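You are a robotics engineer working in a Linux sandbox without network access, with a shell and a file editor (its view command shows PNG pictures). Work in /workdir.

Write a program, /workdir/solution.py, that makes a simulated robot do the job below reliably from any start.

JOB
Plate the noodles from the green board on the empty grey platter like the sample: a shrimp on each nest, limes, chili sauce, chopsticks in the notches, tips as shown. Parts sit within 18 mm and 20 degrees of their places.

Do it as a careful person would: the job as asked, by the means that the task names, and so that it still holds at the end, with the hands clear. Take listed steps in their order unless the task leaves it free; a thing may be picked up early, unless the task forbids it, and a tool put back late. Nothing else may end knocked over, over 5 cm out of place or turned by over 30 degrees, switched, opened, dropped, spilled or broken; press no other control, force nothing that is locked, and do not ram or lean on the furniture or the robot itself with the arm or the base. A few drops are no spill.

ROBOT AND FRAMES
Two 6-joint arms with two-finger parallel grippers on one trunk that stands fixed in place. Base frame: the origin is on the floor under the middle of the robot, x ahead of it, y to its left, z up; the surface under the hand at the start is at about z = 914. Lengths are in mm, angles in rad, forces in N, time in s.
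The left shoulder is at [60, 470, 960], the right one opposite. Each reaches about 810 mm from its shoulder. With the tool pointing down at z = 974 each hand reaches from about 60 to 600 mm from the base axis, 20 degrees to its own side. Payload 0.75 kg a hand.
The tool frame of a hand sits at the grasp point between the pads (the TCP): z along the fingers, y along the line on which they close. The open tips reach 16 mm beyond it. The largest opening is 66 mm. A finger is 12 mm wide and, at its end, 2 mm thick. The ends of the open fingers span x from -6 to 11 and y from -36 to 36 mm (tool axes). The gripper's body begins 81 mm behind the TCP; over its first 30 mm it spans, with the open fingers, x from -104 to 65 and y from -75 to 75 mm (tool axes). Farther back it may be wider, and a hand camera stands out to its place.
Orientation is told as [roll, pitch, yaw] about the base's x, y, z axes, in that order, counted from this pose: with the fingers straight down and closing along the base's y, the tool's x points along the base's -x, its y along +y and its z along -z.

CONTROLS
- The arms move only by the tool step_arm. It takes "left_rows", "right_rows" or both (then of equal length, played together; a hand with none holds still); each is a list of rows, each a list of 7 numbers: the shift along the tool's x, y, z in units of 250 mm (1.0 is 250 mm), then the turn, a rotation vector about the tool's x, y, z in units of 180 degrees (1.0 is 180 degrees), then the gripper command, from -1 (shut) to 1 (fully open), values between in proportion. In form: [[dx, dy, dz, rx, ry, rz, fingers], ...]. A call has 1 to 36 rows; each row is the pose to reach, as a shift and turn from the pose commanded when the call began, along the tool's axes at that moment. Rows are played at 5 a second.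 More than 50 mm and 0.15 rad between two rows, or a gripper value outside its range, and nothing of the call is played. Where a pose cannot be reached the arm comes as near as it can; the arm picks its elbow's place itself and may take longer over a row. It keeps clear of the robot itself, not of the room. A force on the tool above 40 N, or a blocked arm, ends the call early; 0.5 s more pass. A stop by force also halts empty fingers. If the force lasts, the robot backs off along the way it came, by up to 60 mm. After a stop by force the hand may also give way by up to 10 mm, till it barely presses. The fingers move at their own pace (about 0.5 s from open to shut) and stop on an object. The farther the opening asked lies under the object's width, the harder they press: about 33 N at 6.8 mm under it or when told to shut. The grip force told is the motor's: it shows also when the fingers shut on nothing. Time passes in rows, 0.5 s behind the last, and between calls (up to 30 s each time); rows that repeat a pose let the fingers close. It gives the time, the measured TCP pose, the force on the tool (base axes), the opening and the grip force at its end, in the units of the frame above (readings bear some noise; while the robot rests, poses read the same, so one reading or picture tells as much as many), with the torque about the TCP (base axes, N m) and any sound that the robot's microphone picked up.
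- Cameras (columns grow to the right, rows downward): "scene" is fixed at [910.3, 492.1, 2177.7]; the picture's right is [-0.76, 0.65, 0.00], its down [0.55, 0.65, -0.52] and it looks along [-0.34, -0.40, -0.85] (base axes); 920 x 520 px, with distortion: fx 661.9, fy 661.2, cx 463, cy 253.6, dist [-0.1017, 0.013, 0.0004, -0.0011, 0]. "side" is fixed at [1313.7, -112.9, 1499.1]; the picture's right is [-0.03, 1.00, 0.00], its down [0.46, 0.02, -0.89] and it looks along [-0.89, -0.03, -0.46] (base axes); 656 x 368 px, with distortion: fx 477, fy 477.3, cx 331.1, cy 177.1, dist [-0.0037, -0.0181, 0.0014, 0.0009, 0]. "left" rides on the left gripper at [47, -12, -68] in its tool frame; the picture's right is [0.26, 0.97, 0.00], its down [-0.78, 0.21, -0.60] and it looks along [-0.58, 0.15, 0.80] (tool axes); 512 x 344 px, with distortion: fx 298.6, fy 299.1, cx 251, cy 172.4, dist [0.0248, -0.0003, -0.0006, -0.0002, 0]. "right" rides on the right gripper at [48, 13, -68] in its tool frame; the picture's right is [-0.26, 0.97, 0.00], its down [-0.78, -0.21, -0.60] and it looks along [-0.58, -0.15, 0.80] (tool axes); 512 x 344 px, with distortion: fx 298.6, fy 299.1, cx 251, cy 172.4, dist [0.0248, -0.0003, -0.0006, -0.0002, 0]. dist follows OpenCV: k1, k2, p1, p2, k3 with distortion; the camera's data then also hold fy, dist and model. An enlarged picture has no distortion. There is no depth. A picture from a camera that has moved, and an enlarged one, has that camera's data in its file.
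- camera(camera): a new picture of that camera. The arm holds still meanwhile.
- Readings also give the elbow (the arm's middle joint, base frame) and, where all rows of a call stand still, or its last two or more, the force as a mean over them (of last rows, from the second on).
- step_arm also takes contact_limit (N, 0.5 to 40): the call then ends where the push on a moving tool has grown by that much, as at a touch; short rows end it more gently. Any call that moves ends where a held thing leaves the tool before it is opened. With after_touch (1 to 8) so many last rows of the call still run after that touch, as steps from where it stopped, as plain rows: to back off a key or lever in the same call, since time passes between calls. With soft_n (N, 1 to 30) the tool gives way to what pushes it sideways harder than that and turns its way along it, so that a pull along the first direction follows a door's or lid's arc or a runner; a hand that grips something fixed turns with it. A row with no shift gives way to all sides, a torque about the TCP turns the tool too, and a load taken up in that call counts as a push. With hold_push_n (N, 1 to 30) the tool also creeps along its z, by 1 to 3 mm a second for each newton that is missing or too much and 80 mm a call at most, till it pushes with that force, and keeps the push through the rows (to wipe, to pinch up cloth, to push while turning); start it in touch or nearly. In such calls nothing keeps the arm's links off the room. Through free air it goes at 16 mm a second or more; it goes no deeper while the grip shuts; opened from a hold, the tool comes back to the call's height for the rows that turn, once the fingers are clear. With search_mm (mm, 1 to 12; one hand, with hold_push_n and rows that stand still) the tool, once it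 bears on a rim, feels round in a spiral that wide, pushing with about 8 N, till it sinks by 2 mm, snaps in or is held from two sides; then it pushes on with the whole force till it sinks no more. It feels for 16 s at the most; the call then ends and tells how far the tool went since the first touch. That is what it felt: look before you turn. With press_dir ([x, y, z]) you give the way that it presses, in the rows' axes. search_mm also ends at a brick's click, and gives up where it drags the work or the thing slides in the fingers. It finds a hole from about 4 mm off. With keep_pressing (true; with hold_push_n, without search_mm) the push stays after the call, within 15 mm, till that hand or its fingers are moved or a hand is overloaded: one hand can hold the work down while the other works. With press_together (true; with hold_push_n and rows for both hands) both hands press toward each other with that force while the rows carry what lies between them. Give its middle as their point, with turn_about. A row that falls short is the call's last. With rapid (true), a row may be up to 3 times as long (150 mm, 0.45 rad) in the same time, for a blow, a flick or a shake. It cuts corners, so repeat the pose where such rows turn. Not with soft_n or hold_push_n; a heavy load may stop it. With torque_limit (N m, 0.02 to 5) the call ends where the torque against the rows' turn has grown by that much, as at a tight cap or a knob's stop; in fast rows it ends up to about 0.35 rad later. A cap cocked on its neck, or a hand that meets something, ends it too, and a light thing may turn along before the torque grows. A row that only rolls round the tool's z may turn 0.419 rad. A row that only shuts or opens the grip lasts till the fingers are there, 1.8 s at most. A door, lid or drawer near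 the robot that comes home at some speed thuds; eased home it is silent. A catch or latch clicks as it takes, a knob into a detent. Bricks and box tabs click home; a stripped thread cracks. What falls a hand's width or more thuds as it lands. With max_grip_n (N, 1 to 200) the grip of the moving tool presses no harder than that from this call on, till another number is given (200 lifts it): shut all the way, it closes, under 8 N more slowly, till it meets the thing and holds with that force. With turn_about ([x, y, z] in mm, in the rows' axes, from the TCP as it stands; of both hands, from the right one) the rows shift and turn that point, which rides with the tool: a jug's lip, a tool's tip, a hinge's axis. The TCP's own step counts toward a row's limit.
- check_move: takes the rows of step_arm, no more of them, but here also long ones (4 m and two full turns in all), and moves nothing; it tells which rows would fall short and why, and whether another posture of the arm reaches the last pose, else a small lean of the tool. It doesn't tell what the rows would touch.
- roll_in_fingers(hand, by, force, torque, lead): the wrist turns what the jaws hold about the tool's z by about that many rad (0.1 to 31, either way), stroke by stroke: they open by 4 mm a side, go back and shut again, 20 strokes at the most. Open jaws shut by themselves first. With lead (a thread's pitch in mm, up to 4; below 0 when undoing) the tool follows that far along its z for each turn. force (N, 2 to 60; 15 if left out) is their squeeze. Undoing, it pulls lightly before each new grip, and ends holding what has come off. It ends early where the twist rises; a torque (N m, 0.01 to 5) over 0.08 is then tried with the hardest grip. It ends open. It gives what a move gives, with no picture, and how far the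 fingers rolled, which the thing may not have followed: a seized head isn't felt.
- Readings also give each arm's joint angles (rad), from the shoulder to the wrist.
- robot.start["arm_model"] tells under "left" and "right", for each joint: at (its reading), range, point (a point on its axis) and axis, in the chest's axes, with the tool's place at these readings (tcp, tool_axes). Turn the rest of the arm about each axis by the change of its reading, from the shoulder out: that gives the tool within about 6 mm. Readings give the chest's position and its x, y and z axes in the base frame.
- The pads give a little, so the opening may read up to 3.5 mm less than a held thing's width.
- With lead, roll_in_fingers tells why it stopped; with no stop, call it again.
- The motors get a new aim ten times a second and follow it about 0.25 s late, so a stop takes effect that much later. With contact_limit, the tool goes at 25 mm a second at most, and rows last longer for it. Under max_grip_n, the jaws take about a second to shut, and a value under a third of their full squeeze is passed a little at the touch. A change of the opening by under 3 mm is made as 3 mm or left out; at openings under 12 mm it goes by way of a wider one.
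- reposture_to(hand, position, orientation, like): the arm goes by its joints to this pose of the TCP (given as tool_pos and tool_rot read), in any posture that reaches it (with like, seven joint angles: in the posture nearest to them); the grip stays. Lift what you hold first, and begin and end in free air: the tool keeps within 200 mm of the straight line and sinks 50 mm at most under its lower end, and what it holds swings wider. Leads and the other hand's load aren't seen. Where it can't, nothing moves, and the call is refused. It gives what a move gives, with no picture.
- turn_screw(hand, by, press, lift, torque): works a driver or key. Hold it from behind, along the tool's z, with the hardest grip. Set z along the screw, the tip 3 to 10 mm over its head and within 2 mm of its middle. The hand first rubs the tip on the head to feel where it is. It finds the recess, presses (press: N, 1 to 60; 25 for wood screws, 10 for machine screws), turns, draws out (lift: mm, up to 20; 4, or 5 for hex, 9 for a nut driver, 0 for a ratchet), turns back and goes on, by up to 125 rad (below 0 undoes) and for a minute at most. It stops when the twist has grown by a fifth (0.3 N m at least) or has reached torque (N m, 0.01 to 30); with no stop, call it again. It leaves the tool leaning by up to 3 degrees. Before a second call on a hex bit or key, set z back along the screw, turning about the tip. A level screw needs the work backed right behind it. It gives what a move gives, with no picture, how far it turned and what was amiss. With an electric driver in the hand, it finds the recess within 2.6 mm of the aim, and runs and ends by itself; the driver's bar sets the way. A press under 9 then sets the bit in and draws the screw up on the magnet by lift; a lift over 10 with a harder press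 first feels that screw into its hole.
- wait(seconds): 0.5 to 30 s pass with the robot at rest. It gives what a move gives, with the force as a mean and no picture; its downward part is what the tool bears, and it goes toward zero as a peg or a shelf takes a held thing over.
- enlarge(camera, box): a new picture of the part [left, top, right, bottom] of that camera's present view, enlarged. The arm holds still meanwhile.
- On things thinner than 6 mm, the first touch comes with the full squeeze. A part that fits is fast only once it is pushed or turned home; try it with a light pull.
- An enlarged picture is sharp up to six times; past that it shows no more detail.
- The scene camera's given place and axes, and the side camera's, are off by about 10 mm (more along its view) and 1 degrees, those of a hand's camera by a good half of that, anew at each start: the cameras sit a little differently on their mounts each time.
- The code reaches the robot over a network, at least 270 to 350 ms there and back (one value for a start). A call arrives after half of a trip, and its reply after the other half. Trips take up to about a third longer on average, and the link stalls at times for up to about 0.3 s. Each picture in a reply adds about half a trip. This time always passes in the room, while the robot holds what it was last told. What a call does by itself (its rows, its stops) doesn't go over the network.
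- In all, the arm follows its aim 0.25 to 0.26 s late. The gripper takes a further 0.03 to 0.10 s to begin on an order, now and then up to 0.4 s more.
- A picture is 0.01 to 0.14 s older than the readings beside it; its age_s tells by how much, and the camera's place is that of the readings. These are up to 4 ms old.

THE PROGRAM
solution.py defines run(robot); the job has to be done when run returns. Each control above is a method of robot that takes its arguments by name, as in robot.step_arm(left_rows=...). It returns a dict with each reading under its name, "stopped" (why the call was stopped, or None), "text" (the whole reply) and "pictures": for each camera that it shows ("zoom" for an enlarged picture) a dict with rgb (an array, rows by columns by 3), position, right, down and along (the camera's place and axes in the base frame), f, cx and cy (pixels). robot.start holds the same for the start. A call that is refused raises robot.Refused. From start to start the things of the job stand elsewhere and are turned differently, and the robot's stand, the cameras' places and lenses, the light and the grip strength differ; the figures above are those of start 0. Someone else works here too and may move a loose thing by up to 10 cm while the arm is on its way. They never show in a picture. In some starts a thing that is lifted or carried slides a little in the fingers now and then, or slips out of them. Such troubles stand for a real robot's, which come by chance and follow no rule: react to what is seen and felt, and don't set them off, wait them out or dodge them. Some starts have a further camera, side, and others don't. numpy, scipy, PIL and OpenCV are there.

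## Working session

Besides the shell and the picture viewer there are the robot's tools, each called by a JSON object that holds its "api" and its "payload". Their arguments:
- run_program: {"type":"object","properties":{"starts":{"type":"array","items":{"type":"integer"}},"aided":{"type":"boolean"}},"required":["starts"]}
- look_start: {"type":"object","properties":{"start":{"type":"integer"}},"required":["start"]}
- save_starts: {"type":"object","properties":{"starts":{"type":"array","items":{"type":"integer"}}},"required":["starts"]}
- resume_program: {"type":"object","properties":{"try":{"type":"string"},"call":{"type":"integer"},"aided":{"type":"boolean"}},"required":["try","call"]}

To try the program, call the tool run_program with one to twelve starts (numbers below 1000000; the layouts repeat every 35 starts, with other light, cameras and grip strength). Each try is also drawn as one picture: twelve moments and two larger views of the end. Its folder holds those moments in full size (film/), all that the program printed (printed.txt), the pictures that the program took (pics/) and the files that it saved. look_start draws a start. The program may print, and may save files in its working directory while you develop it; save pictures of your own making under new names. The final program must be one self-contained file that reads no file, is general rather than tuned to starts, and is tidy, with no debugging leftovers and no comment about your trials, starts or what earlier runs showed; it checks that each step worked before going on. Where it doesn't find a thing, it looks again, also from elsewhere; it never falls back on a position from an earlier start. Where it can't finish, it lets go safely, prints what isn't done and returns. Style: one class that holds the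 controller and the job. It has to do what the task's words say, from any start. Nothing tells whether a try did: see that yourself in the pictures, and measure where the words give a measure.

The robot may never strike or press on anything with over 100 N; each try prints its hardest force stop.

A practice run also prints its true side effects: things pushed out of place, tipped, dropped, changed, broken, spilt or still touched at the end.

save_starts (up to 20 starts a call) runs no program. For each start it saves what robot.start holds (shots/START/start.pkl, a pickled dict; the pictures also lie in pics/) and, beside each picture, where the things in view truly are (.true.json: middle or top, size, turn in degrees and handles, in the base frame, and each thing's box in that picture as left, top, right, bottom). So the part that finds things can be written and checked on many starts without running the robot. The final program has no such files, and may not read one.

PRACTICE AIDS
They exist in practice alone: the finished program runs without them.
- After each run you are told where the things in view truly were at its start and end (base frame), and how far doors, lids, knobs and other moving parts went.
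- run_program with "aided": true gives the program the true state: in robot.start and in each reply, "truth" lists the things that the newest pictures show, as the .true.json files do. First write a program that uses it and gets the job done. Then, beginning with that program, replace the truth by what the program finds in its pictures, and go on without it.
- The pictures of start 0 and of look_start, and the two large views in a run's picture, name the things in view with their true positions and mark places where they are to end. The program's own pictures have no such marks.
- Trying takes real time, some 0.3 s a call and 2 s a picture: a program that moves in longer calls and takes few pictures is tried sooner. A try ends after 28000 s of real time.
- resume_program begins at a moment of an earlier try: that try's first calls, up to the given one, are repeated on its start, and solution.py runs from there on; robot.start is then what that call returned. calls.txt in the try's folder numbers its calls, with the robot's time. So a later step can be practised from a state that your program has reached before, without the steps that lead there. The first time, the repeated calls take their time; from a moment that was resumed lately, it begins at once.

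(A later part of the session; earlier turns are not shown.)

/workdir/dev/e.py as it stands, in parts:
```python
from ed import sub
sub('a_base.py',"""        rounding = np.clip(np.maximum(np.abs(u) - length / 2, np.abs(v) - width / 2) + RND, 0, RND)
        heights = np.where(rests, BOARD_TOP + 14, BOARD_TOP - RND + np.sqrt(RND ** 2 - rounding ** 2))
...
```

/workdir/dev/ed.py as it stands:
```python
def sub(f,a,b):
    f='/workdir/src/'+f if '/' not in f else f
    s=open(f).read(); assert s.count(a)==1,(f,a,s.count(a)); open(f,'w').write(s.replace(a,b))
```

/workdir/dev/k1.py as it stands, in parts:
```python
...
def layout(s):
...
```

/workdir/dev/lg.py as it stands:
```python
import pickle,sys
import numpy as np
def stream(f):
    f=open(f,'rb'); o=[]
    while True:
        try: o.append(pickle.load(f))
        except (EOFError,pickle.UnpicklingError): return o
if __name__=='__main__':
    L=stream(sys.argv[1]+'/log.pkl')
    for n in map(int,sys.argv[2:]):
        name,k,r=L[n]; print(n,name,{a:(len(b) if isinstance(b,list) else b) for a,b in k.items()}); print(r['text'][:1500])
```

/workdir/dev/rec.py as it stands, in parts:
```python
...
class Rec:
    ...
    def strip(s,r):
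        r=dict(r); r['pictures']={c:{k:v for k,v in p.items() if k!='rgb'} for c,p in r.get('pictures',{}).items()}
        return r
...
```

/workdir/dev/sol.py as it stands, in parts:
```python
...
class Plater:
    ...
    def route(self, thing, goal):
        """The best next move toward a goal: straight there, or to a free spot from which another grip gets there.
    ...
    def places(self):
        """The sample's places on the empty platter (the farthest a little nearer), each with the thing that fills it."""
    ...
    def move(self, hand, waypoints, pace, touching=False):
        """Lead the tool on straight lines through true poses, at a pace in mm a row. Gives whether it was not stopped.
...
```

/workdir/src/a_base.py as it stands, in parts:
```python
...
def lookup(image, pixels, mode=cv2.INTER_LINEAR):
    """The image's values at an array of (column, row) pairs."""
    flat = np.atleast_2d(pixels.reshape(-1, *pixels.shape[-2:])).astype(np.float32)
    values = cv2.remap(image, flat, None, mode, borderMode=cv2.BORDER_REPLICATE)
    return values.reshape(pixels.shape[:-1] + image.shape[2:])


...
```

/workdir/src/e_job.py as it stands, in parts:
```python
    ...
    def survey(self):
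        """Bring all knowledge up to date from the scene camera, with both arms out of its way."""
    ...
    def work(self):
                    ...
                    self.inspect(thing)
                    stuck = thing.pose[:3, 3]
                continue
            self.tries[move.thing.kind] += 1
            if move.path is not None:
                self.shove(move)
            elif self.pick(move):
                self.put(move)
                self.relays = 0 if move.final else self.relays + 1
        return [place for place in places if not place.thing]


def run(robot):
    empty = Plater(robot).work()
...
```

{"api": "run_program", "payload": {"starts": [653,654,655,657,658,659,660,662], "aided": true}}

```text
start 653: the program ran to its end; ended at 1196 s after 447 calls; force stops 0; side effects: none; picture: runs/034_start653/film.png
truly, at the start (base frame, mm): oblong platter middle [468.0, -169.0, 923.0], turned 175.0 degrees; noodle nest middle [569.0, 349.0, 939.0], turned 172.0 degrees; noodle nest middle [576.0, 226.0, 939.0], turned 21.0 degrees; noodle nest middle [529.0, 130.0, 939.0], turned -97.0 degrees; jumbo shrimp middle [473.0, 376.0, 931.0], turned 162.0 degrees; jumbo shrimp middle [473.0, 307.0, 931.0], turned -81.0 degrees; jumbo shrimp middle [311.0, 222.0, 921.0], turned -82.0 degrees; lime wedge middle [580.0, 51.0, 924.0], turned 95.0 degrees; lime wedge middle [430.0, 109.0, 934.0], turned -86.0 degrees; chili sauce dish middle [358.0, 100.0, 935.0], turned -174.0 degrees; red chopstick middle [409.0, 250.0, 942.0], turned 173.0 degrees; red chopstick middle [373.0, 255.0, 942.0], turned 173.0 degrees; garnish board middle [460.0, 209.0, 926.0], turned -97.0 degrees
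truly, at the end (base frame, mm): oblong platter middle [468.0, -169.0, 923.0], turned 175.0 degrees; noodle nest middle [581.0, -213.0, 935.0], turned -167.0 degrees; noodle nest middle [436.0, -202.0, 935.0], turned -44.0 degrees; noodle nest middle [508.0, -208.0, 935.0], turned -149.0 degrees; jumbo shrimp middle [434.0, -203.0, 957.0], turned -158.0 degrees; jumbo shrimp middle [580.0, -215.0, 957.0], turned -164.0 degrees; jumbo shrimp middle [507.0, -207.0, 957.0], turned -160.0 degrees; lime wedge middle [514.0, -131.0, 930.0], turned 176.0 degrees; lime wedge middle [584.0, -136.0, 930.0], turned 176.0 degrees; chili sauce dish middle [431.0, -124.0, 931.0], turned -179.0 degrees; red chopstick middle [361.0, -158.0, 931.0], turned 175.0 degrees; red chopstick middle [336.0, -157.0, 931.0], turned 175.0 degrees; sample dish middle [487.0, -496.0, 966.0], turned -91.0 degrees
empty: []

start 654: the program ran to its end; ended at 1104 s after 425 calls; force stops 0; side effects: none; picture: runs/034_start654/film.png
truly, at the start (base frame, mm): oblong platter middle [468.0, -74.0, 923.0], turned 170.0 degrees; noodle nest middle [586.0, 391.0, 935.0], turned -47.0 degrees; noodle nest middle [537.0, 275.0, 939.0], turned 84.0 degrees; noodle nest middle [585.0, 175.0, 935.0], turned 8.0 degrees; jumbo shrimp middle [472.0, 353.0, 931.0], turned 134.0 degrees; jumbo shrimp middle [445.0, 280.0, 931.0], turned -20.0 degrees; jumbo shrimp middle [484.0, 194.0, 931.0], turned -98.0 degrees; lime wedge middle [304.0, 274.0, 930.0], turned 21.0 degrees; lime wedge middle [511.0, 76.0, 934.0], turned -8.0 degrees; chili sauce dish middle [305.0, 168.0, 931.0], turned -81.0 degrees; red chopstick middle [390.0, 280.0, 942.0], turned 180.0 degrees; red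 chopstick middle [354.0, 280.0, 942.0], turned 180.0 degrees; garnish board middle [445.0, 245.0, 926.0], turned -90.0 degrees
truly, at the end (base frame, mm): oblong platter middle [468.0, -74.0, 923.0], turned 170.0 degrees; noodle nest middle [504.0, -116.0, 935.0], turned -80.0 degrees; noodle nest middle [573.0, -128.0, 935.0], turned 37.0 degrees; noodle nest middle [431.0, -101.0, 935.0], turned -50.0 degrees; jumbo shrimp middle [431.0, -102.0, 957.0], turned -166.0 degrees; jumbo shrimp middle [503.0, -114.0, 957.0], turned -167.0 degrees; jumbo shrimp middle [574.0, -127.0, 957.0], turned -166.0 degrees; lime wedge middle [516.0, -38.0, 930.0], turned 170.0 degrees; lime wedge middle [579.0, -56.0, 930.0], turned 177.0 degrees; chili sauce dish middle [436.0, -26.0, 931.0], turned 31.0 degrees; red chopstick middle [363.0, -53.0, 931.0], turned 170.0 degrees; red chopstick middle [337.0, -49.0, 931.0], turned 170.0 degrees; sample dish middle [498.0, -423.0, 966.0], turned -101.0 degrees
empty: []

start 655: the program ran to its end; ended at 1152 s after 443 calls; force stops 0; side effects: none; picture: runs/034_start655/film.png
truly, at the start (base frame, mm): oblong platter middle [474.0, -148.0, 923.0], turned -179.0 degrees; noodle nest middle [584.0, 311.0, 935.0], turned 53.0 degrees; noodle nest middle [559.0, 220.0, 939.0], turned 39.0 degrees; noodle nest middle [523.0, 124.0, 939.0], turned -90.0 degrees; jumbo shrimp middle [486.0, 379.0, 927.0], turned 102.0 degrees; jumbo shrimp middle [445.0, 230.0, 931.0], turned -20.0 degrees; jumbo shrimp middle [439.0, 88.0, 931.0], turned 90.0 degrees; lime wedge middle [520.0, 68.0, 934.0], turned 0.0 degrees; lime wedge middle [364.0, 91.0, 934.0], turned -11.0 degrees; chili sauce dish middle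 [307.0, 255.0, 931.0], turned 84.0 degrees; red chopstick middle [390.0, 230.0, 942.0], turned -180.0 degrees; red chopstick middle [354.0, 230.0, 942.0], turned -180.0 degrees; garnish board middle [445.0, 195.0, 926.0], turned -90.0 degrees
truly, at the end (base frame, mm): oblong platter middle [474.0, -148.0, 923.0], turned -179.0 degrees; noodle nest middle [444.0, -184.0, 935.0], turned -7.0 degrees; noodle nest middle [589.0, -180.0, 935.0], turned -67.0 degrees; noodle nest middle [519.0, -183.0, 935.0], turned -126.0 degrees; jumbo shrimp middle [443.0, -184.0, 957.0], turned -159.0 degrees; jumbo shrimp middle [516.0, -181.0, 957.0], turned -156.0 degrees; jumbo shrimp middle [591.0, -182.0, 957.0], turned -157.0 degrees; lime wedge middle [514.0, -105.0, 930.0], turned -177.0 degrees; lime wedge middle [585.0, -102.0, 930.0], turned -179.0 degrees; chili sauce dish middle [434.0, -103.0, 931.0], turned -170.0 degrees; red chopstick middle [339.0, -148.0, 931.0], turned -179.0 degrees; red chopstick middle [367.0, -149.0, 931.0], turned -179.0 degrees; sample dish middle [541.0, -502.0, 966.0], turned -93.0 degrees
empty: []

start 657: the program ran to its end; ended at 1004 s after 399 calls; force stops 0; side effects: none; picture: runs/034_start657/film.png
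truly, at the start (base frame, mm): oblong platter middle [518.0, -105.0, 923.0], turned 35.0 degrees; noodle nest middle [535.0, 408.0, 939.0], turned -91.0 degrees; noodle nest middle [534.0, 320.0, 939.0], turned -91.0 degrees; noodle nest middle [533.0, 232.0, 939.0], turned -91.0 degrees; jumbo shrimp middle [467.0, 453.0, 931.0], turned -172.0 degrees; jumbo shrimp middle [456.0, 339.0, 931.0], turned -21.0 degrees; jumbo shrimp middle [455.0, 265.0, 931.0], turned 49.0 degrees; lime wedge middle [516.0, 137.0, 934.0], turned -124.0 degrees; lime wedge middle [440.0, 171.0, 934.0], turned -49.0 degrees; chili sauce dish middle [361.0, 171.0, 935.0], turned 43.0 degrees; red chopstick middle [401.0, 340.0, 942.0], turned 179.0 degrees; red chopstick middle [365.0, 341.0, 942.0], turned 179.0 degrees; garnish board middle [456.0, 304.0, 926.0], turned -91.0 degrees
truly, at the end (base frame, mm): oblong platter middle [518.0, -105.0, 923.0], turned 35.0 degrees; noodle nest middle [404.0, -143.0, 935.0], turned -141.0 degrees; noodle nest middle [522.0, -55.0, 935.0], turned -128.0 degrees; noodle nest middle [462.0, -101.0, 935.0], turned -115.0 degrees; jumbo shrimp middle [524.0, -58.0, 957.0], turned 62.0 degrees; jumbo shrimp middle [404.0, -142.0, 957.0], turned 57.0 degrees; jumbo shrimp middle [464.0, -99.0, 957.0], turned 54.0 degrees; lime wedge middle [449.0, -205.0, 930.0], turned 38.0 degrees; lime wedge middle [510.0, -162.0, 930.0], turned 35.0 degrees; chili sauce dish middle [573.0, -117.0, 931.0], turned 79.0 degrees; red chopstick middle [631.0, -34.0, 931.0], turned 35.0 degrees; red chopstick middle [611.0, -48.0, 931.0], turned 35.0 degrees; sample dish middle [501.0, -478.0, 966.0], turned -92.0 degrees
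empty: []

start 658: the program ran to its end; ended at 1064 s after 407 calls; force stops 0; side effects: none; picture: runs/034_start658/film.png
truly, at the start (base frame, mm): oblong platter middle [397.0, -201.0, 923.0], turned -86.0 degrees; noodle nest middle [585.0, 354.0, 935.0], turned -77.0 degrees; noodle nest middle [578.0, 205.0, 937.0], turned -114.0 degrees; noodle nest middle [523.0, 124.0, 939.0], turned -90.0 degrees; jumbo shrimp middle [429.0, 316.0, 931.0], turned -95.0 degrees; jumbo shrimp middle [557.0, 10.0, 924.0], turned -45.0 degrees; jumbo shrimp middle [469.0, 209.0, 931.0], turned -75.0 degrees; lime wedge middle [520.0, 68.0, 934.0], turned 0.0 degrees; lime wedge middle [445.0, 71.0, 934.0], turned 0.0 degrees; chili sauce dish middle [312.0, 42.0, 932.0], turned 134.0 degrees; red chopstick middle [390.0, 230.0, 942.0], turned -180.0 degrees; red chopstick middle [354.0, 230.0, 942.0], turned -180.0 degrees; garnish board middle [445.0, 195.0, 926.0], turned -90.0 degrees
truly, at the end (base frame, mm): oblong platter middle [397.0, -201.0, 923.0], turned -86.0 degrees; noodle nest middle [425.0, -82.0, 935.0], turned -139.0 degrees; noodle nest middle [430.0, -156.0, 935.0], turned -131.0 degrees; noodle nest middle [435.0, -228.0, 935.0], turned 2.0 degrees; jumbo shrimp middle [427.0, -84.0, 957.0], turned -65.0 degrees; jumbo shrimp middle [433.0, -231.0, 957.0], turned -65.0 degrees; jumbo shrimp middle [432.0, -158.0, 957.0], turned -65.0 degrees; lime wedge middle [349.0, -91.0, 930.0], turned -87.0 degrees; lime wedge middle [351.0, -160.0, 930.0], turned -85.0 degrees; chili sauce dish middle [360.0, -243.0, 931.0], turned -179.0 degrees; red chopstick middle [402.0, -308.0, 931.0], turned -86.0 degrees; red chopstick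 middle [402.0, -334.0, 931.0], turned -86.0 degrees; sample dish middle [440.0, -571.0, 966.0], turned -91.0 degrees
empty: []

start 659: the program ran to its end; ended at 1390 s after 478 calls; force stops 0; side effects: none; picture: runs/034_start659/film.png
truly, at the start (base frame, mm): oblong platter middle [376.0, -168.0, 923.0], turned -91.0 degrees; noodle nest middle [508.0, 379.0, 935.0], turned 2.0 degrees; noodle nest middle [508.0, 214.0, 939.0], turned 125.0 degrees; noodle nest middle [549.0, 117.0, 939.0], turned -55.0 degrees; jumbo shrimp middle [448.0, 305.0, 931.0], turned -89.0 degrees; jumbo shrimp middle [516.0, 298.0, 931.0], turned 168.0 degrees; jumbo shrimp middle [311.0, 339.0, 928.0], turned 169.0 degrees; lime wedge middle [554.0, 30.0, 934.0], turned 144.0 degrees; lime wedge middle [307.0, 219.0, 928.0], turned 98.0 degrees; chili sauce dish middle [309.0, 70.0, 931.0], turned -103.0 degrees; red chopstick middle [394.0, 230.0, 942.0], turned -179.0 degrees; red chopstick middle [358.0, 229.0, 942.0], turned -179.0 degrees; garnish board middle [449.0, 195.0, 926.0], turned -89.0 degrees
truly, at the end (base frame, mm): oblong platter middle [377.0, -168.0, 923.0], turned -91.0 degrees; noodle nest middle [410.0, -127.0, 935.0], turned -137.0 degrees; noodle nest middle [413.0, -53.0, 935.0], turned 94.0 degrees; noodle nest middle [412.0, -199.0, 935.0], turned -98.0 degrees; jumbo shrimp middle [418.0, -54.0, 957.0], turned -72.0 degrees; jumbo shrimp middle [415.0, -127.0, 957.0], turned -70.0 degrees; jumbo shrimp middle [414.0, -202.0, 957.0], turned -70.0 degrees; lime wedge middle [336.0, -128.0, 930.0], turned -89.0 degrees; lime wedge middle [337.0, -56.0, 930.0], turned -93.0 degrees; chili sauce dish middle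 [337.0, -209.0, 931.0], turned 163.0 degrees; red chopstick middle [370.0, -276.0, 931.0], turned -91.0 degrees; red chopstick middle [374.0, -303.0, 931.0], turned -91.0 degrees; sample dish middle [444.0, -581.0, 966.0], turned -104.0 degrees
empty: []

start 660: the program ran to its end; ended at 1051 s after 395 calls; force stops 0; side effects: none; picture: runs/034_start660/film.png
truly, at the start (base frame, mm): oblong platter middle [494.0, -104.0, 923.0], turned 14.0 degrees; noodle nest middle [512.0, 403.0, 939.0], turned 166.0 degrees; noodle nest middle [526.0, 298.0, 939.0], turned -75.0 degrees; noodle nest middle [579.0, 229.0, 939.0], turned 97.0 degrees; jumbo shrimp middle [419.0, 387.0, 931.0], turned 25.0 degrees; jumbo shrimp middle [446.0, 295.0, 931.0], turned -5.0 degrees; jumbo shrimp middle [497.0, 84.0, 924.0], turned -20.0 degrees; lime wedge middle [562.0, 159.0, 934.0], turned 15.0 degrees; lime wedge middle [489.0, 142.0, 934.0], turned 15.0 degrees; chili sauce dish middle [357.0, 98.0, 931.0], turned 119.0 degrees; red chopstick middle [393.0, 280.0, 942.0], turned -165.0 degrees; red chopstick middle [359.0, 271.0, 942.0], turned -165.0 degrees; garnish board middle [456.0, 261.0, 926.0], turned -75.0 degrees
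truly, at the end (base frame, mm): oblong platter middle [494.0, -104.0, 923.0], turned 14.0 degrees; noodle nest middle [372.0, -100.0, 935.0], turned -71.0 degrees; noodle nest middle [514.0, -60.0, 935.0], turned -96.0 degrees; noodle nest middle [443.0, -80.0, 935.0], turned 76.0 degrees; jumbo shrimp middle [515.0, -61.0, 957.0], turned 35.0 degrees; jumbo shrimp middle [445.0, -79.0, 957.0], turned 36.0 degrees; jumbo shrimp middle [374.0, -97.0, 957.0], turned 34.0 degrees; lime wedge middle [465.0, -155.0, 930.0], turned 15.0 degrees; lime wedge middle [397.0, -172.0, 930.0], turned 15.0 degrees; chili sauce dish middle [545.0, -134.0, 931.0], turned 131.0 degrees; red chopstick middle [625.0, -74.0, 932.0], turned 14.0 degrees; red chopstick middle [601.0, -81.0, 931.0], turned 14.0 degrees; sample dish middle [529.0, -494.0, 966.0], turned -89.0 degrees
empty: []

start 662: the program ran to its end; ended at 1243 s after 471 calls; force stops 0; side effects: none; picture: runs/034_start662/film.png
truly, at the start (base frame, mm): oblong platter middle [454.0, -185.0, 923.0], turned 152.0 degrees; noodle nest middle [577.0, 294.0, 939.0], turned -107.0 degrees; noodle nest middle [551.0, 210.0, 939.0], turned -107.0 degrees; noodle nest middle [513.0, 54.0, 939.0], turned 143.0 degrees; jumbo shrimp middle [503.0, 322.0, 931.0], turned -107.0 degrees; jumbo shrimp middle [482.0, 250.0, 931.0], turned -37.0 degrees; jumbo shrimp middle [460.0, 178.0, 931.0], turned 33.0 degrees; lime wedge middle [319.0, 202.0, 931.0], turned -158.0 degrees; lime wedge middle [400.0, 112.0, 934.0], turned 99.0 degrees; chili sauce dish middle [545.0, 133.0, 935.0], turned -94.0 degrees; red chopstick middle [429.0, 266.0, 942.0], turned 163.0 degrees; red chopstick middle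 [395.0, 276.0, 942.0], turned 163.0 degrees; garnish board middle [471.0, 216.0, 926.0], turned -107.0 degrees
truly, at the end (base frame, mm): oblong platter middle [454.0, -185.0, 923.0], turned 152.0 degrees; noodle nest middle [540.0, -272.0, 935.0], turned -122.0 degrees; noodle nest middle [411.0, -202.0, 935.0], turned -98.0 degrees; noodle nest middle [473.0, -237.0, 935.0], turned 116.0 degrees; jumbo shrimp middle [539.0, -270.0, 957.0], turned 173.0 degrees; jumbo shrimp middle [474.0, -236.0, 957.0], turned 173.0 degrees; jumbo shrimp middle [411.0, -203.0, 957.0], turned 173.0 degrees; lime wedge middle [510.0, -167.0, 930.0], turned 153.0 degrees; lime wedge middle [573.0, -199.0, 930.0], turned 155.0 degrees; chili sauce dish middle [438.0, -131.0, 931.0], turned -61.0 degrees; red chopstick middle [361.0, -132.0, 931.0], turned 152.0 degrees; red chopstick middle [338.0, -120.0, 931.0], turned 153.0 degrees; sample dish middle [432.0, -567.0, 966.0], turned -97.0 degrees
empty: []
```

```bash
cd /workdir; ls runs/034_start653 | grep -v '^st' | tr '\n' ' '; ls runs/030_start465 runs/030_start465/film | tr '\n' ' '; python dev/sum.py 034 | cut -c1-420
```

```text
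calls.txt dbg.txt film film.png log.pkl moves.pkl pics printed.txt solution.py runs/030_start465: calls.txt film film.png pics printed.txt solution.py  runs/030_start465/film: 00_0s.png 01_45s.png 02_74s.png 03_132s.png 04_189s.png 05_269s.png 06_349s.png 07_514s.png 08_640s.png 09_902s.png 10_1055s.png 11_1176s.png 034_start653 cal True vote -3.6 i i 49:neL>3 68:neR0 87:neL>3 108:neR0 127:neL>3 144:neR0 162:shL>5 180:shR2 199:shL>3 219:shR0 236:shL>3 257:shR0 275:liL>4 300:liR1 323:liL~20 i 339:liL>8 366:liR0 386:diR1 405:stL3 426:stL4 END [] | xxxxxxxxxxx 1191s] real 1233s
034_start654 cal True vote -2.7 i i 47:neL>4 68:neR2 88:neL>2 108:neR0 128:neL2 145:shL>7 165:shR5 185:shL>3 204:shR1 223:shL>2 241:shR0 261:liL>10 281:liR7 304:liL>18 325:liR2 DROP@337 FAIL 344:liR4 368:diL1 386:stL1 406:stL1 END [] | xxxxxxxxxxx 1100s] real 1156s
034_start655 cal True vote -3.0 i i 48:neL>4 68:neR1 lost-ne FAIL 73:neR1 90:neL>3 108:neR0 130:neL>3 150:neR0 169:shL>6 187:shR3 207:shL>3 227:shR0 246:shL>5 263:shR0 281:liL>4 306:liR2 332:liL>4 358:liR1 383:diL2 404:stL3 425:stL3 END [] | xxxxxxxxxxx 1148s] real 1211s
034_start657 cal True vote 2.3 i i 47:neL3 68:neL>3 87:neR0 105:neL>3 124:neR0 149:shL4 168:shL>3 189:shR1 208:shL>3 226:shR0 246:liL>3 265:liR0 290:liL>3 310:liR0 333:diR4 354:stL6 376:stL6 END [] | xxxxxxxxxxx 1000s] real 1061s
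034_start658 cal True vote 2.1 i i 49:neL1 68:neL>4 88:neR0 109:neL>5 132:neR0 151:shL>3 172:shR0 192:shL>3 212:shR0 232:shR4 FAIL 243:shR7 262:liR3 286:liL2 308:diR0 327:stL>5 347:stR1 365:stL>5 388:stR1 END [] | xxxxxxxxxxx 1060s] real 1140s
034_start659 cal True vote 2.3 i i 47:neL2 lost-ne 69:neL>2 87:neR0 105:neL1 124:shL>3 141:shR1 159:shL>3 181:shR0 200:shL~9 213:shL>3 232:shR1 251:liR>7 DROP@267 i 279:liR0 DROP@290 i 302:liR1 325:liL~9 330:liL6 FAIL 335:liL>7 FAIL 340:liL~8 i 358:liL3 378:diR0 396:stL>5 418:stR2 437:stL>5 WRONG 457:stR2 END [] | xxxxxxxxxxx 1384s] real 1394s
034_start660 cal True vote 3.3 i i 45:neL3 64:neL2 WRONG 82:neL2 103:shL3 122:shL2 141:shL5 DROP@149 FAIL 155:shL5 177:liL>3 200:liR1 223:liL>3 246:liR0 266:diR1 287:stL>7 307:stR4 lost-st 328:stL>6 348:stR3 DROP@357 FAIL 362:stR3 i i END [] | xxxxxxxxxxx 1047s] real 1109s
034_start662 cal True vote -2.6 i i 49:neL>3 66:neR0 86:neR3 106:neL>3 125:neR0 143:shL>3 161:shR0 180:shL>3 201:shR0 220:shL>3 239:shR0 256:liL>3 DROP@266 FAIL 272:liL>5 301:liR2 323:liL~8 i 338:liL>6 FAIL 351:liL>5 373:liR1 396:diL>3 414:diR0 431:stL3 451:stL4 END [] | xxxxxxxxxxx 1238s] real 1296s
```

```bash
cd /workdir/dev; cat > chk.py <<'EOF'
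# end errors by truth, from the logs of aided runs (or from pasted text: chk.py -t file)
import sys,glob,re,numpy as np,lg
from itertools import permutations
PL={'noodle nest':([(31,35.4),(-42.6,35.4),(-116,35.4)],None,935),'jumbo shrimp':([(31,36.8),(-42.6,36.8),(-116,36.8)],20,957),'lime wedge':([(-40.3,-42),(-112.5,-42)],0,930),'chili sauce dish':([(40,-41)],None,931),'red chopstick':([(108,-3.5),(134,-3.5)],0,931)}
def check(T):
    p=[t for t in T if t['name']=='oblong platter'][-1]; a=np.radians(p['yaw']); R=np.array([[np.cos(a),-np.sin(a)],[np.sin(a),np.cos(a)]]); o=[]; ok=True
    for n,(P,yaw,z) in PL.items():
        X=[t for t in T if t['name']==n]
        if len(X)!=len(P): o.append(f'{n[-4:]} n={len(X)}'); ok=False; continue
        uv=(np.array([t['centre'][:2] for t in X])-p['centre'][:2])@R
        d=min(np.linalg.norm(uv[list(q)]-P,axis=1).max() for q in permutations(range(len(P))))
        dy=0 if yaw is None else max(abs((t['yaw']-p['yaw']-yaw+180)%360-180) for t in X); dz=max(abs(t['centre'][2]-z) for t in X)
        ok&=d<18 and dy<20 and dz<3; o.append(f'{n.split()[-1]} {d:.0f}mm'+(f'/{dy:.0f}deg' if yaw is not None else '')+(f' dz{dz:.0f}' if dz>1.5 else ''))
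    return ('OK  ' if ok else 'BAD ')+', '.join(o)
if sys.argv[1]=='-t':
    for l in open(sys.argv[2]):
        T=[dict(name=m[1].strip(),centre=[float(v) for v in m[2].split(',')],yaw=float(m[3])) for m in re.finditer(r'([a-z ]+) middle \[(.*?)\], turned ([-\d.]+)',l)]
        if T: print(l.split()[0],check(T))
else:
  for d in sorted(sum([glob.glob(f'/workdir/runs/{a}*') for a in sys.argv[1:]],[])):
    L=lg.stream(d+'/log.pkl'); Ts=[r['truth'] for n,k,r in L if n=='enlarge' and r.get('truth')][-2:]
    T=list({(t['name'],tuple(t['centre'])):t for x in Ts for t in x}.values()); print(d.split('/')[-1],check(T))
EOF
python chk.py 034 031 029
```

```text
029_start454 OK  nest 2mm, shrimp 3mm/1deg, wedge 1mm/2deg, dish 1mm, chopstick 2mm/1deg
029_start458 OK  nest 3mm, shrimp 4mm/2deg, wedge 3mm/1deg, dish 2mm, chopstick 3mm/1deg
029_start463 OK  nest 2mm, shrimp 3mm/3deg, wedge 2mm/4deg, dish 2mm, chopstick 4mm/1deg
029_start468 OK  nest 10mm, shrimp 10mm/5deg, wedge 2mm/1deg, dish 1mm, chopstick 2mm/1deg
029_start489 OK  nest 3mm, shrimp 7mm/4deg, wedge 2mm/3deg, dish 1mm, chopstick 1mm/0deg
029_start493 OK  nest 1mm, shrimp 3mm/2deg, wedge 2mm/1deg, dish 2mm, chopstick 2mm/1deg
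031_start467 OK  nest 3mm, shrimp 5mm/4deg, wedge 2mm/2deg, dish 2mm, chopstick 2mm/0deg
031_start470 BAD nest 3mm, shrimp 3mm/2deg, wedge 111mm/109deg, dish 3mm, chopstick 2mm/0deg
031_start472 OK  nest 1mm, shrimp 3mm/10deg, wedge 4mm/3deg, dish 2mm, chopstick 3mm/0deg
031_start474 OK  nest 2mm, shrimp 3mm/1deg, wedge 2mm/2deg, dish 2mm, chopstick 1mm/0deg
031_start475 BAD nest 4mm, shrimp 3mm/4deg, wedge 4mm/179deg dz5, dish 3mm, chopstick 3mm/0deg
031_start476 OK  nest 4mm, shrimp 5mm/3deg, wedge 2mm/1deg, dish 0mm, chopstick 2mm/0deg
031_start477 OK  nest 3mm, shrimp 1mm/3deg, wedge 2mm/0deg, dish 1mm, chopstick 2mm/1deg
031_start559 OK  nest 2mm, shrimp 3mm/1deg, wedge 1mm/1deg, dish 1mm, chopstick 1mm/1deg
034_start653 OK  nest 2mm, shrimp 2mm/7deg, wedge 2mm/1deg, dish 1mm, chopstick 3mm/0deg
034_start654 OK  nest 3mm, shrimp 4mm/4deg, wedge 8mm/7deg, dish 1mm, chopstick 2mm/0deg
034_start655 OK  nest 2mm, shrimp 3mm/3deg, wedge 2mm/2deg, dish 5mm, chopstick 3mm/0deg
034_start657 OK  nest 3mm, shrimp 2mm/7deg, wedge 1mm/3deg, dish 2mm, chopstick 3mm/0deg
034_start658 OK  nest 2mm, shrimp 3mm/1deg, wedge 4mm/1deg, dish 1mm, chopstick 1mm/0deg
034_start659 OK  nest 3mm, shrimp 3mm/1deg, wedge 1mm/2deg, dish 2mm, chopstick 3mm/0deg
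034_start660 OK  nest 3mm, shrimp 2mm/2deg, wedge 2mm/1deg, dish 2mm, chopstick 1mm/0deg
034_start662 OK  nest 2mm, shrimp 2mm/1deg, wedge 2mm/3deg, dish 1mm, chopstick 1mm/1deg
```

```bash
cd /workdir/dev; cat f.sh; ./f.sh 659 251 378 | cut -c1-175 | grep -v "  see " | head -120
```

```text
#!/bin/bash
awk -v a=$2 -v b=$3 '{ if (match($0,/^\[[0-9]+/)) n=substr($0,2,RLENGTH-1)+0; if (n>=a && n<=b) print }' $(ls -d /workdir/runs/*$1 | tail -1)/dbg.txt | cut -c1-${4:-190}
[251 734s] PLACES xxxxxx----- missing [] real 796s
[251 734s] MOVE lime right relay cost 7.0 [555.2  27.  934.4] lean 0 -> [ 330.  -135.   930.4] err [ 0.4 -0.1  0.4] yaw 0 tilt 0/0
[251 734s]   grip w52.0 tilt 40 at [555.8  27.7 942.6]
[253 752s]    move r 36 to [537.6   2.8 979.3] err [-1.4  1.  -0.3] 0.3 up -1.3 w 64.4 0.1   
        upd lime [555.4  27.7 934.4] by 0.6/0 m0.91 e1.00 err [0.3 0.6 0.4] yaw 0 tilt 0/0
[254 752s]   grip w52.0 tilt 40 at [555.9  28.4 942.6]
[255 754s]    move r 8 to [542.4   9.7 970.1] err [-0.3 -0.7 -0.6] 0.2 up -1.1 w 64.4 0.1   
[256 756s]    move r 6 to [555.9  28.4 944.6] err [1.  0.6 0.1] 0.1 up -1.3 w 64.4 0.1   
[257 758s]    move r 3 to [555.9  28.4 941.6] err [1.  0.8 1.5] 0.2 up 0.3 w 64.4 0.0   
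[258 758s]    move r 3 to [555.9  28.4 940.6] err [0.5 0.5 2.4] 0.0 up 1.5 w 64.4 0.1   
[259 760s]    move r 3 to [555.9  28.4 939.6] err [ 0.6 -0.2  3.7] 0.2 up -0.2 w 64.4 0.0   
[260 761s]    move r 3 to [555.9  28.4 938.6] err [ 1.3 -0.9  5.2] 0.2 up 0.4 w 64.4 0.0   
[261 763s]    move r 3 to [555.9  28.4 937.6] err [1.1 0.1 5.5] 0.4 up 2.0 w 64.4 0.2   
[262 764s]    move r 3 to [555.9  28.4 936.6] err [0.5 0.5 7.2] 0.5 up -0.2 w 64.4 0.1   
[263 766s]    move r 3 to [555.9  28.4 935.6] err [1.8 0.9 7.1] 1.0 up 7.3 w 64.7 0.3   
[264 768s]    fingers 35.4 -> 50.2 9.8 
[265 770s]    move r 3 to [553.6  33.5 951.9] err [ 1.6 -0.4 -2.4] 0.3 up -0.5 w 49.8 9.9   
[266 771s]    fingers 35.4 -> 49.8 9.8 
[267 777s]    move r 24 to [ 333.7 -134.3  952.8] err [-1.3  0.7  1.4] 0.5 up 1.4 w 40.6 0.0 stopped in row 25 (right hand): the held thing left the tool; the comm  
[268 778s]    fingers 35.4 -> 34.6 0.1 
[269 780s]    fingers 35.4 -> 34.6 0.0 
[270 781s]    fingers 61.2 -> 61.7 0.0 
[271 784s]    move r 10 to [ 300.4 -139.6  992.2] err [0.4 1.5 5.7] 1.0 up -3.4 w 61.7 0.0   
[272 790s]    move r 42 to [ 250. -700. 1140.] err [ 0.4 -0.3  2.8] 0.4 up -2.1 w 61.7 0.0   
        NEW lime [ 344.7 -136.2  930.4] m0.88 e0.98 err [ 0.2 -0.7  0.4] yaw -0 tilt 0/0
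[274 790s] INSPECT lime [ 344.7 -136.1  930.4]
[276 811s]    move r 36 to [ 349.7 -135.5  992.4] err [ 0.7  2.2 -0.1] 0.6 up 0.7 w 65.7 0.1   
        upd lime [ 344.2 -136.1  930.4] by 0.6/1 m0.75 e0.92 err [-0.1  0.2  0.4] yaw -1 tilt 0/0 lines [0.1, 0.691] 
[279 826s]    move r 42 to [ 250. -700. 1140.] err [ 1.3 -0.5 -0.1] 0.2 up -0.9 w 65.7 0.1   
[279 826s] PLACES xxxxxx----- missing [] real 868s
[279 826s] MOVE lime right final cost 0.3 [ 344.2 -136.1  930.4] lean 0 -> [ 332.9 -129.6  930.4] err [-0.1  0.2  0.4] yaw -1 tilt 0/0
[279 826s]   grip w21.5 tilt 8 at [ 338.9 -133.1  939.7]
[280 836s]    move r 36 to [ 333.  -136.2  987.3] err [ 0.2 -0.7  2.6] 0.4 up 1.2 w 33.0 0.0   
        upd lime [ 344.6 -136.5  930.4] by 0.7/0 m0.83 e0.98 err [ 0.1 -0.3  0.4] yaw -1 tilt 0/0 lines [0.055, 0.351] 
[281 836s]   grip w21.5 tilt 8 at [ 339.3 -133.4  939.7]
[282 839s]    move r 8 to [ 334.9 -135.7  975.4] err [0.6 0.5 1.8] 0.4 up 1.4 w 33.0 0.0   
[283 841s]    move r 6 to [ 339.3 -133.4  941.7] err [0.3 0.4 1.7] 0.3 up 0.7 w 33.0 0.0   
[284 842s]    move r 6 to [ 339.3 -133.4  941.7] err [0.4 0.3 0.3] 0.3 up 1.2 w 33.0 0.0   
[285 844s]    move r 3 to [ 339.3 -133.4  938.7] err [0.2 0.4 1.3] 0.1 up 1.5 w 33.0 0.1   
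[286 845s]    move r 3 to [ 339.3 -133.4  937.7] err [0.4 0.6 1. ] 0.1 up 4.3 w 33.0 0.6   
[287 847s]    fingers 14.6 -> 20.1 9.8 
[288 849s]    move r 3 to [ 338.4 -132.9  946.7] err [0.5 1.1 0.9] 0.1 up -1.8 w 20.1 9.7   
[289 850s]    fingers 14.6 -> 20.1 10.1 
[290 853s]    move r 24 to [ 335.7 -135.8  957.4] err [ 3.1  2.8 35.4] 144.8 up -0.5 w 13.5 0.0 stopped in row 5 (right hand): the held thing left the tool; the comma  
[291 854s]    fingers 14.6 -> 13.5 0.0 
[292 855s]    fingers 14.6 -> 13.5 0.0 
[293 857s]    fingers 31.1 -> 31.4 0.1 
[294 859s]    move r 10 to [ 333.  -136.7 1042.6] err [0.2 1.2 8.4] 1.3 up -1.8 w 31.4 0.0   
[295 865s]    move r 42 to [ 250. -700. 1140.] err [ 0.4 -0.  -1.7] 0.5 up -0.6 w 31.4 0.1   
        NEW lime [ 351.9 -135.4  930.4] m0.81 e0.95 err [ 0.4 -1.2  0.4] yaw 1 tilt 0/0
[297 865s] INSPECT lime [ 351.9 -135.3  930.4]
[299 886s]    move r 36 to [ 356.2 -132.8  992.4] err [0.5 0.7 1.3] 0.5 up -1.0 w 66.0 0.0   
        upd lime [ 351.2 -134.4  930.4] by 1.1/2 m0.64 e0.73 err [-0.3 -0.3  0.4] yaw -1 tilt 0/0 lines [0.1, 0.731] 
[302 902s]    move r 42 to [ 250. -700. 1140.] err [ 1.6 -0.7  0.8] 0.2 up -0.5 w 66.0 0.1   
[302 902s] PLACES xxxxxx----- missing [] real 926s
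[302 902s] MOVE lime right final cost 1.4 [ 351.2 -134.4  930.4] lean 0 -> [ 333.1 -129.2  930.4] err [-0.3 -0.3  0.4] yaw -1 tilt 0/0
[302 902s]   grip w52.0 tilt 0 at [ 354.5 -132.4  937.3]
[303 910s]    move r 36 to [ 354.5 -132.4  985.3] err [-4.5 -0.9 -2.7] 0.2 up 1.5 w 66.0 0.0   
        upd lime [ 350.8 -133.7  930.4] by 0.7/2 m0.77 e0.77 err [-0.6  0.3  0.4] yaw -3 tilt 0/0
[304 910s]   grip w52.0 tilt 0 at [ 354.2 -131.9  937.3]
[305 913s]    move r 8 to [ 354.2 -131.9  973.3] err [-1.1 -1.5 -1.4] 0.4 up 1.1 w 66.0 0.0   
[306 915s]    move r 6 to [ 354.2 -131.9  939.3] err [0.4 0.1 1.6] 0.3 up 1.1 w 66.0 0.1   
[307 916s]    move r 6 to [ 354.2 -131.9  939.3] err [ 0.2 -0.9 -1.5] 0.3 up -0.8 w 66.0 0.1   
[308 917s]    move r 6 to [ 354.2 -131.9  939.3] err [-0.2  0.1  0.4] 0.1 up -0.6 w 66.0 0.2   
[309 918s]    move r 3 to [ 354.2 -131.9  936.3] err [-0.1  0.3  0.4] 0.3 up 1.9 w 66.0 0.0   
[310 920s]    move r 3 to [ 354.2 -131.9  935.3] err [0.1 0.6 1.3] 0.2 up -0.8 w 66.0 0.0   
[311 921s]    move r 3 to [ 354.2 -131.9  934.3] err [0.4 0.5 2.2] 0.1 up 4.1 w 66.0 0.0   
[312 923s]    fingers 35.4 -> 50.2 9.9 
[313 925s]    move r 3 to [ 355.6 -132.1  945.1] err [1.2 0.3 0.5] 0.1 up -2.3 w 49.5 10.2   
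[314 926s]    fingers 35.4 -> 49.5 9.6 
[315 934s]    move r 24 to [ 328.2 -129.1  955.6] err [0.5 0.9 0.8] 0.1 up 1.6 w 49.5 10.3   
[316 934s]   held lime shift(tool) [-0.  -0.3  0. ] turn [-0.  -0.4 -0.6] m0.83 e0.76 err [-1.1 -0.3  0.7] yaw -2 tilt 1/1
[317 936s]    move r 6 to [ 328.  -129.6  947.6] err [ 0.3  0.2 -0.2] 0.3 up 1.5 w 49.5 9.6   
[318 938s]    move r 3 to [ 328.  -129.6  940.6] err [-0.1  0.3  0.6] 0.3 up 0.7 w 49.5 10.0   
[319 939s]    fingers 61.2 -> 61.7 0.0 
[320 941s]    move r 10 to [ 327.3 -129.4  990.7] err [-0.1  0.1 -1.3] 0.2 up -2.7 w 61.7 0.1   
        upd lime [ 333.2 -130.   930.4] by 0.8/3 m0.88 e1.00 err [-1.1  0.1  0.4] yaw 1 tilt 0/0
[323 955s]    move r 42 to [ 250. -700. 1140.] err [-0.4  1.6  0.9] 0.2 up 0.5 w 61.7 0.0   
[325 955s] PLACES xxxxxxx---- missing [] real 980s
[325 955s] MOVE lime left shove cost 9.0 [311.1 207.6 929.3] lean 24 -> [284.5 200.5 932.5] err [ 2.  -8.3  5.3] yaw 5 tilt 24/0
[326 969s]    move l 36 to [316.5 187.3 988.6] err [-0.7 -0.8  3.2] 0.4 up 1.4 w 43.2 0.1   
        upd lime [308.5 219.9 924.4] by 13.5/28 m0.65 e0.70 err [-0.9  3.9  0.4] yaw -9 tilt 0/0 lines [0.038, 0.383] 
[328 976s]    move l 42 to [ 250.  700. 1140.] err [0.5 0.2 0.8] 0.3 up -2.3 w 43.2 0.0   
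        upd lime [311.8 204.9 929.8] by 16.3/50 m0.66 e0.77 err [  2.6 -11.1   5.8] yaw 0 tilt 48/0
[330 976s] PLACES xxxxxxx---- missing [] real 1001s
[330 976s] MOVE lime left final cost 6.4 [311.8 204.9 929.8] lean 48 -> [334.3 -57.3 930.4] err [  2.6 -11.1   5.8] yaw 0 tilt 48/0
[330 976s]   grip w52.0 tilt 25 at [317.9 205.9 940.6]
[331 990s]    move l 36 to [297.9 206.2 984.2] err [-0.5 -1.3  0.6] 0.3 up 1.5 w 64.0 0.0   
        upd lime [308.1 217.  924.4] by 13.8/49 m0.87 e0.96 err [-0.8  1.2  0.4] yaw -0 tilt 0/0
[332 990s]   grip None
[332 990s] PICK FAILED
[333 998s]    move l 42 to [ 250.  700. 1140.] err [-0.9 -0.2  1. ] 0.5 up -2.7 w 64.0 0.1   
[335 998s] PLACES xxxxxxx---- missing [] real 1027s
[335 998s] MOVE lime left relay cost 7.0 [308.2 217.1 924.4] lean 0 -> [405.   60.  934.4] err [-0.8  1.2  0.4] yaw -0 tilt 0/0
[335 998s]   grip w52.0 tilt 0 at [312.1 217.4 931.3]
[336 1012s]    move l 36 to [312.1 217.4 979.3] err [2.2 2.1 0.7] 0.4 up 1.0 w 64.0 0.0   
        upd lime [308.4 216.3 924.3] by 0.9/3 m0.59 e0.59 err [-0.5  0.3  0.3] yaw 3 tilt 0/0
[337 1012s]   grip None
[337 1012s] PICK FAILED
[338 1020s]    move l 42 to [ 250.  700. 1140.] err [ 1.3 -0.4  0.3] 0.1 up -3.7 w 64.0 0.0   
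[340 1020s] PLACES xxxxxxx---- missing [] real 1050s
[340 1020s] MOVE lime left shove cost 8.5 [308.5 216.3 924.3] lean 0 -> [289.6 208.3 932.5] err [-0.5  0.4  0.3] yaw 3 tilt 0/0
[341 1034s]    move l 36 to [310.9 214.  990.5] err [ 0.2 -1.1 -0.1] 0.3 up 1.2 w 42.2 0.0   
        upd lime [308.9 216.3 923.3] by 1.1/3 m0.59 e0.53 err [-0.3  0.2 -0.7] yaw 1 tilt 3/0 lines [0.043, 0.25] 
[343 1038s]    move l 8 to [310.9 214.  978.5] err [ 1.3 -0.6  2. ] 0.4 up 2.2 w 42.2 0.1   
[344 1040s]    move l 6 to [310.9 214.  942.5] err [ 0.9 -1.8  2.3] 0.5 up 0.6 w 42.2 0.1   
[345 1042s]    move l 6 to [310.9 214.  942.5] err [ 1.2 -0.6  1.2] 0.3 up 1.2 w 42.2 0.0   
[346 1043s]    move l 6 to [310.9 214.  942.5] err [ 1.1 -0.5  1. ] 0.3 up 1.4 w 42.2 0.0   
[347 1045s]    move l 5 to [289.6 208.3 932.5] err [ 1.8  0.3 -0.7] 0.5 up 0.5 w 42.2 0.1   
[348 1046s]    move l 5 to [292.  209.  936.5] err [ 0.3 -0.5 -0.9] 0.3 up -3.0 w 42.2 0.0   
[349 1048s]    fingers 42.0 -> 42.2 0.1 
[350 1050s]    move l 10 to [292.6 208.8 986.3] err [ 0.6 -0.4 -0.5] 0.4 up -2.4 w 42.2 0.0   
[351 1056s]    move l 42 to [ 250.  700. 1140.] err [-0.4 -0.9  1.4] 0.5 up -2.5 w 42.2 0.1   
        NEW lime [298.  214.8 924.4] m0.77 e0.93 err [-0.2  0.7  0.4] yaw 1 tilt 0/0
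[353 1056s] INSPECT lime [298.  214.8 924.4]
[355 1075s]    move l 36 to [303.  214.5 986.4] err [ 1.6 -0.6  2.1] 0.5 up 2.1 w 66.0 0.0   
        upd lime [297.7 215.  924.4] by 0.3/1 m0.72 e0.69 err [-0.4  0.8  0.4] yaw 0 tilt 0/0 lines [0.1, 0.694] 
[358 1090s]    move l 42 to [ 250.  700. 1140.] err [ 1.2  1.5 -0.3] 0.5 up -2.3 w 66.0 0.0   
[358 1090s] PLACES xxxxxxx---- missing [] real 1105s
[358 1090s] MOVE lime left final cost 2.8 [297.7 215.  924.4] lean 0 -> [334.2 -57.2 930.4] err [-0.4  0.8  0.4] yaw 0 tilt 0/0
```

```bash
cd /workdir/dev; python - <<'EOF'
import lg,numpy as np
np.set_printoptions(precision=2,suppress=True,linewidth=200)
M=lg.stream('/workdir/runs/034_start659/moves.pkl')
for m in M:
    if m['n'] in (288,290): print(m['n'],'q0',m['q0'],'q1',m['q1'],len(m['aims'])); print(m['aims'][::max(1,len(m['aims'])//12)])
L=lg.stream('/workdir/runs/034_start659/log.pkl'); print(L[290][2]['text'][:700])
EOF
```

```text
288 q0 [ 0.91  0.25  1.67 -0.08  1.08  2.02] q1 [ 0.91  0.24  1.65 -0.07  1.11  2.02] 3
[[ 0.91  0.21  1.65 -0.08  1.09  2.02]
 [ 0.91  0.21  1.64 -0.07  1.1   2.02]
 [ 0.91  0.21  1.64 -0.07  1.11  2.02]]
290 q0 [ 0.91  0.24  1.65 -0.07  1.11  2.02] q1 [ 0.91  0.2   1.55 -0.06  1.24  1.89] 36
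[[ 0.91  0.2   1.61 -0.07  1.14  2.02]
 [ 0.91  0.17  1.54 -0.06  1.24  1.92]
 [ 0.89  0.17  1.55 -0.02  1.24  1.63]
 [ 0.87  0.19  1.54  0.02  1.25  1.34]
 [ 0.85  0.2   1.53  0.06  1.26  1.05]
 [ 0.84  0.21  1.51  0.09  1.29  0.77]
 [ 0.83  0.23  1.48  0.12  1.33  0.49]
 [ 0.82  0.25  1.45  0.13  1.37  0.22]
 [ 0.82  0.27  1.42  0.13  1.42 -0.04]
 [ 0.83  0.29  1.39  0.12  1.47 -0.3 ]
 [ 0.84  0.31  1.36  0.11  1.51 -0.55]
 [ 0.84  0.33  1.38  0.09  1.49 -0.72]]
t: 852.7
left_tool_pos: [246.2, 699.4, 1143.0]
left_tool_rot: [0.028, 0.003, 0.85]
left_contact_force: [0.7, -0.8, -0.5]
left_ft_torque: [0.02, -0.01, 0.01]
left_gripper_width: 53.1
left_finger_force: 0.1
left_joint angles: [-0.871, -0.176, 0.0, 1.487, -0.03, 1.834, -0.028]
left_elbow: [64.0, 475.1, 1266.1]
right_tool_pos: [341.7, -128.3, 992.0]
right_tool_rot: [0.159, -0.007, -0.972]
right_contact_force: [-1.6, -0.8, -0.9]
right_ft_torque: [0.1, -0.06, 0.01]
right_gripper_width: 13.5
right_finger_force: 0.0
right_joint angles: [0.906, 0.199, 0.0, 1.55, -0.058, 1.243, 1.892]
right_elbow: [133.1, -377.1, 1242.0]
right joints allow a turn about the tool's z of: [1.047, -4.887]
chest position: 
```

```bash
cd /workdir/dev; export OMP_NUM_THREADS=1; python - <<'EOF'
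import cv2,numpy as np
print(cv2.__version__)
try: print(cv2.remap(np.zeros((100,100),np.float32),np.zeros((40000,10,2),np.float32),None,cv2.INTER_NEAREST).shape)
except Exception as e: print(str(e)[:200])
import sol,k1
from sol import *
mx={}
L=sol.lookup
import traceback
def lk(image,pixels,mode=cv2.INTER_LINEAR):
    r=max(int(np.prod(pixels.shape[:-2])),pixels.shape[-2])
    if r>8000:
        key=tuple(f.name for f in traceback.extract_stack()[-6:-1]); mx[key]=max(mx.get(key,0),r)
    return L(image,pixels,mode)
sol.lookup=lk
for s in (0,29,3):
    P=k1.layout(s); pl=P.places()
    for t in P.things:
        g=[p for p in pl if p.kind==t.kind][0].pose
        P.route(t,g); P.route(t,None)
for k,v in mx.items(): print(v,k)
EOF
```

```text
4.12.0
OpenCV(4.12.0) /io/opencv/modules/imgproc/src/imgwarp.cpp:1713: error: (-215:Assertion failed) dst.cols < SHRT_MAX && dst.rows < SHRT_MAX && src.cols < SHRT_MAX && src.rows < SHRT_MAX in function 'rem
16217 ('put_costs', 'holds', 'strain', '<genexpr>', 'height_at')
9396 ('<module>', 'route', 'spot_moves', 'free_spots', 'height_at')
19300 ('by_spots', 'holds', 'strain', '<genexpr>', 'height_at')
```

```bash
cd /workdir/dev; export OMP_NUM_THREADS=1; python - <<'EOF'
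from ed import sub
sub('a_base.py',"""    values = cv2.remap(image, flat, None, mode, borderMode=cv2.BORDER_REPLICATE)
    return values.reshape(pixels.shape[:-1] + image.shape[2:])
""","""    values = [cv2.remap(image, rows, None, mode, borderMode=cv2.BORDER_REPLICATE)
              for rows in np.array_split(flat, len(flat) // 32000 + 1)]
    return np.concatenate(values).reshape(pixels.shape[:-1] + image.shape[2:])
""")
sub('e_job.py',"""                self.relays = 0 if move.final else self.relays + 1
        return [place for place in places if not place.thing]
""","""                self.relays = 0 if move.final else self.relays + 1
        else:
            self.survey()
        return [place for place in self.places() if not place.thing]
""")
EOF
./mk.sh; python k1.py 0 | tail -1; cp stub.py ../solution.py
```

```text
0 11 17 45s liL>7[17,16,w23] liR0[8,8,w22] liL>7[40,40,w52] liR1[18,18,w22]
```

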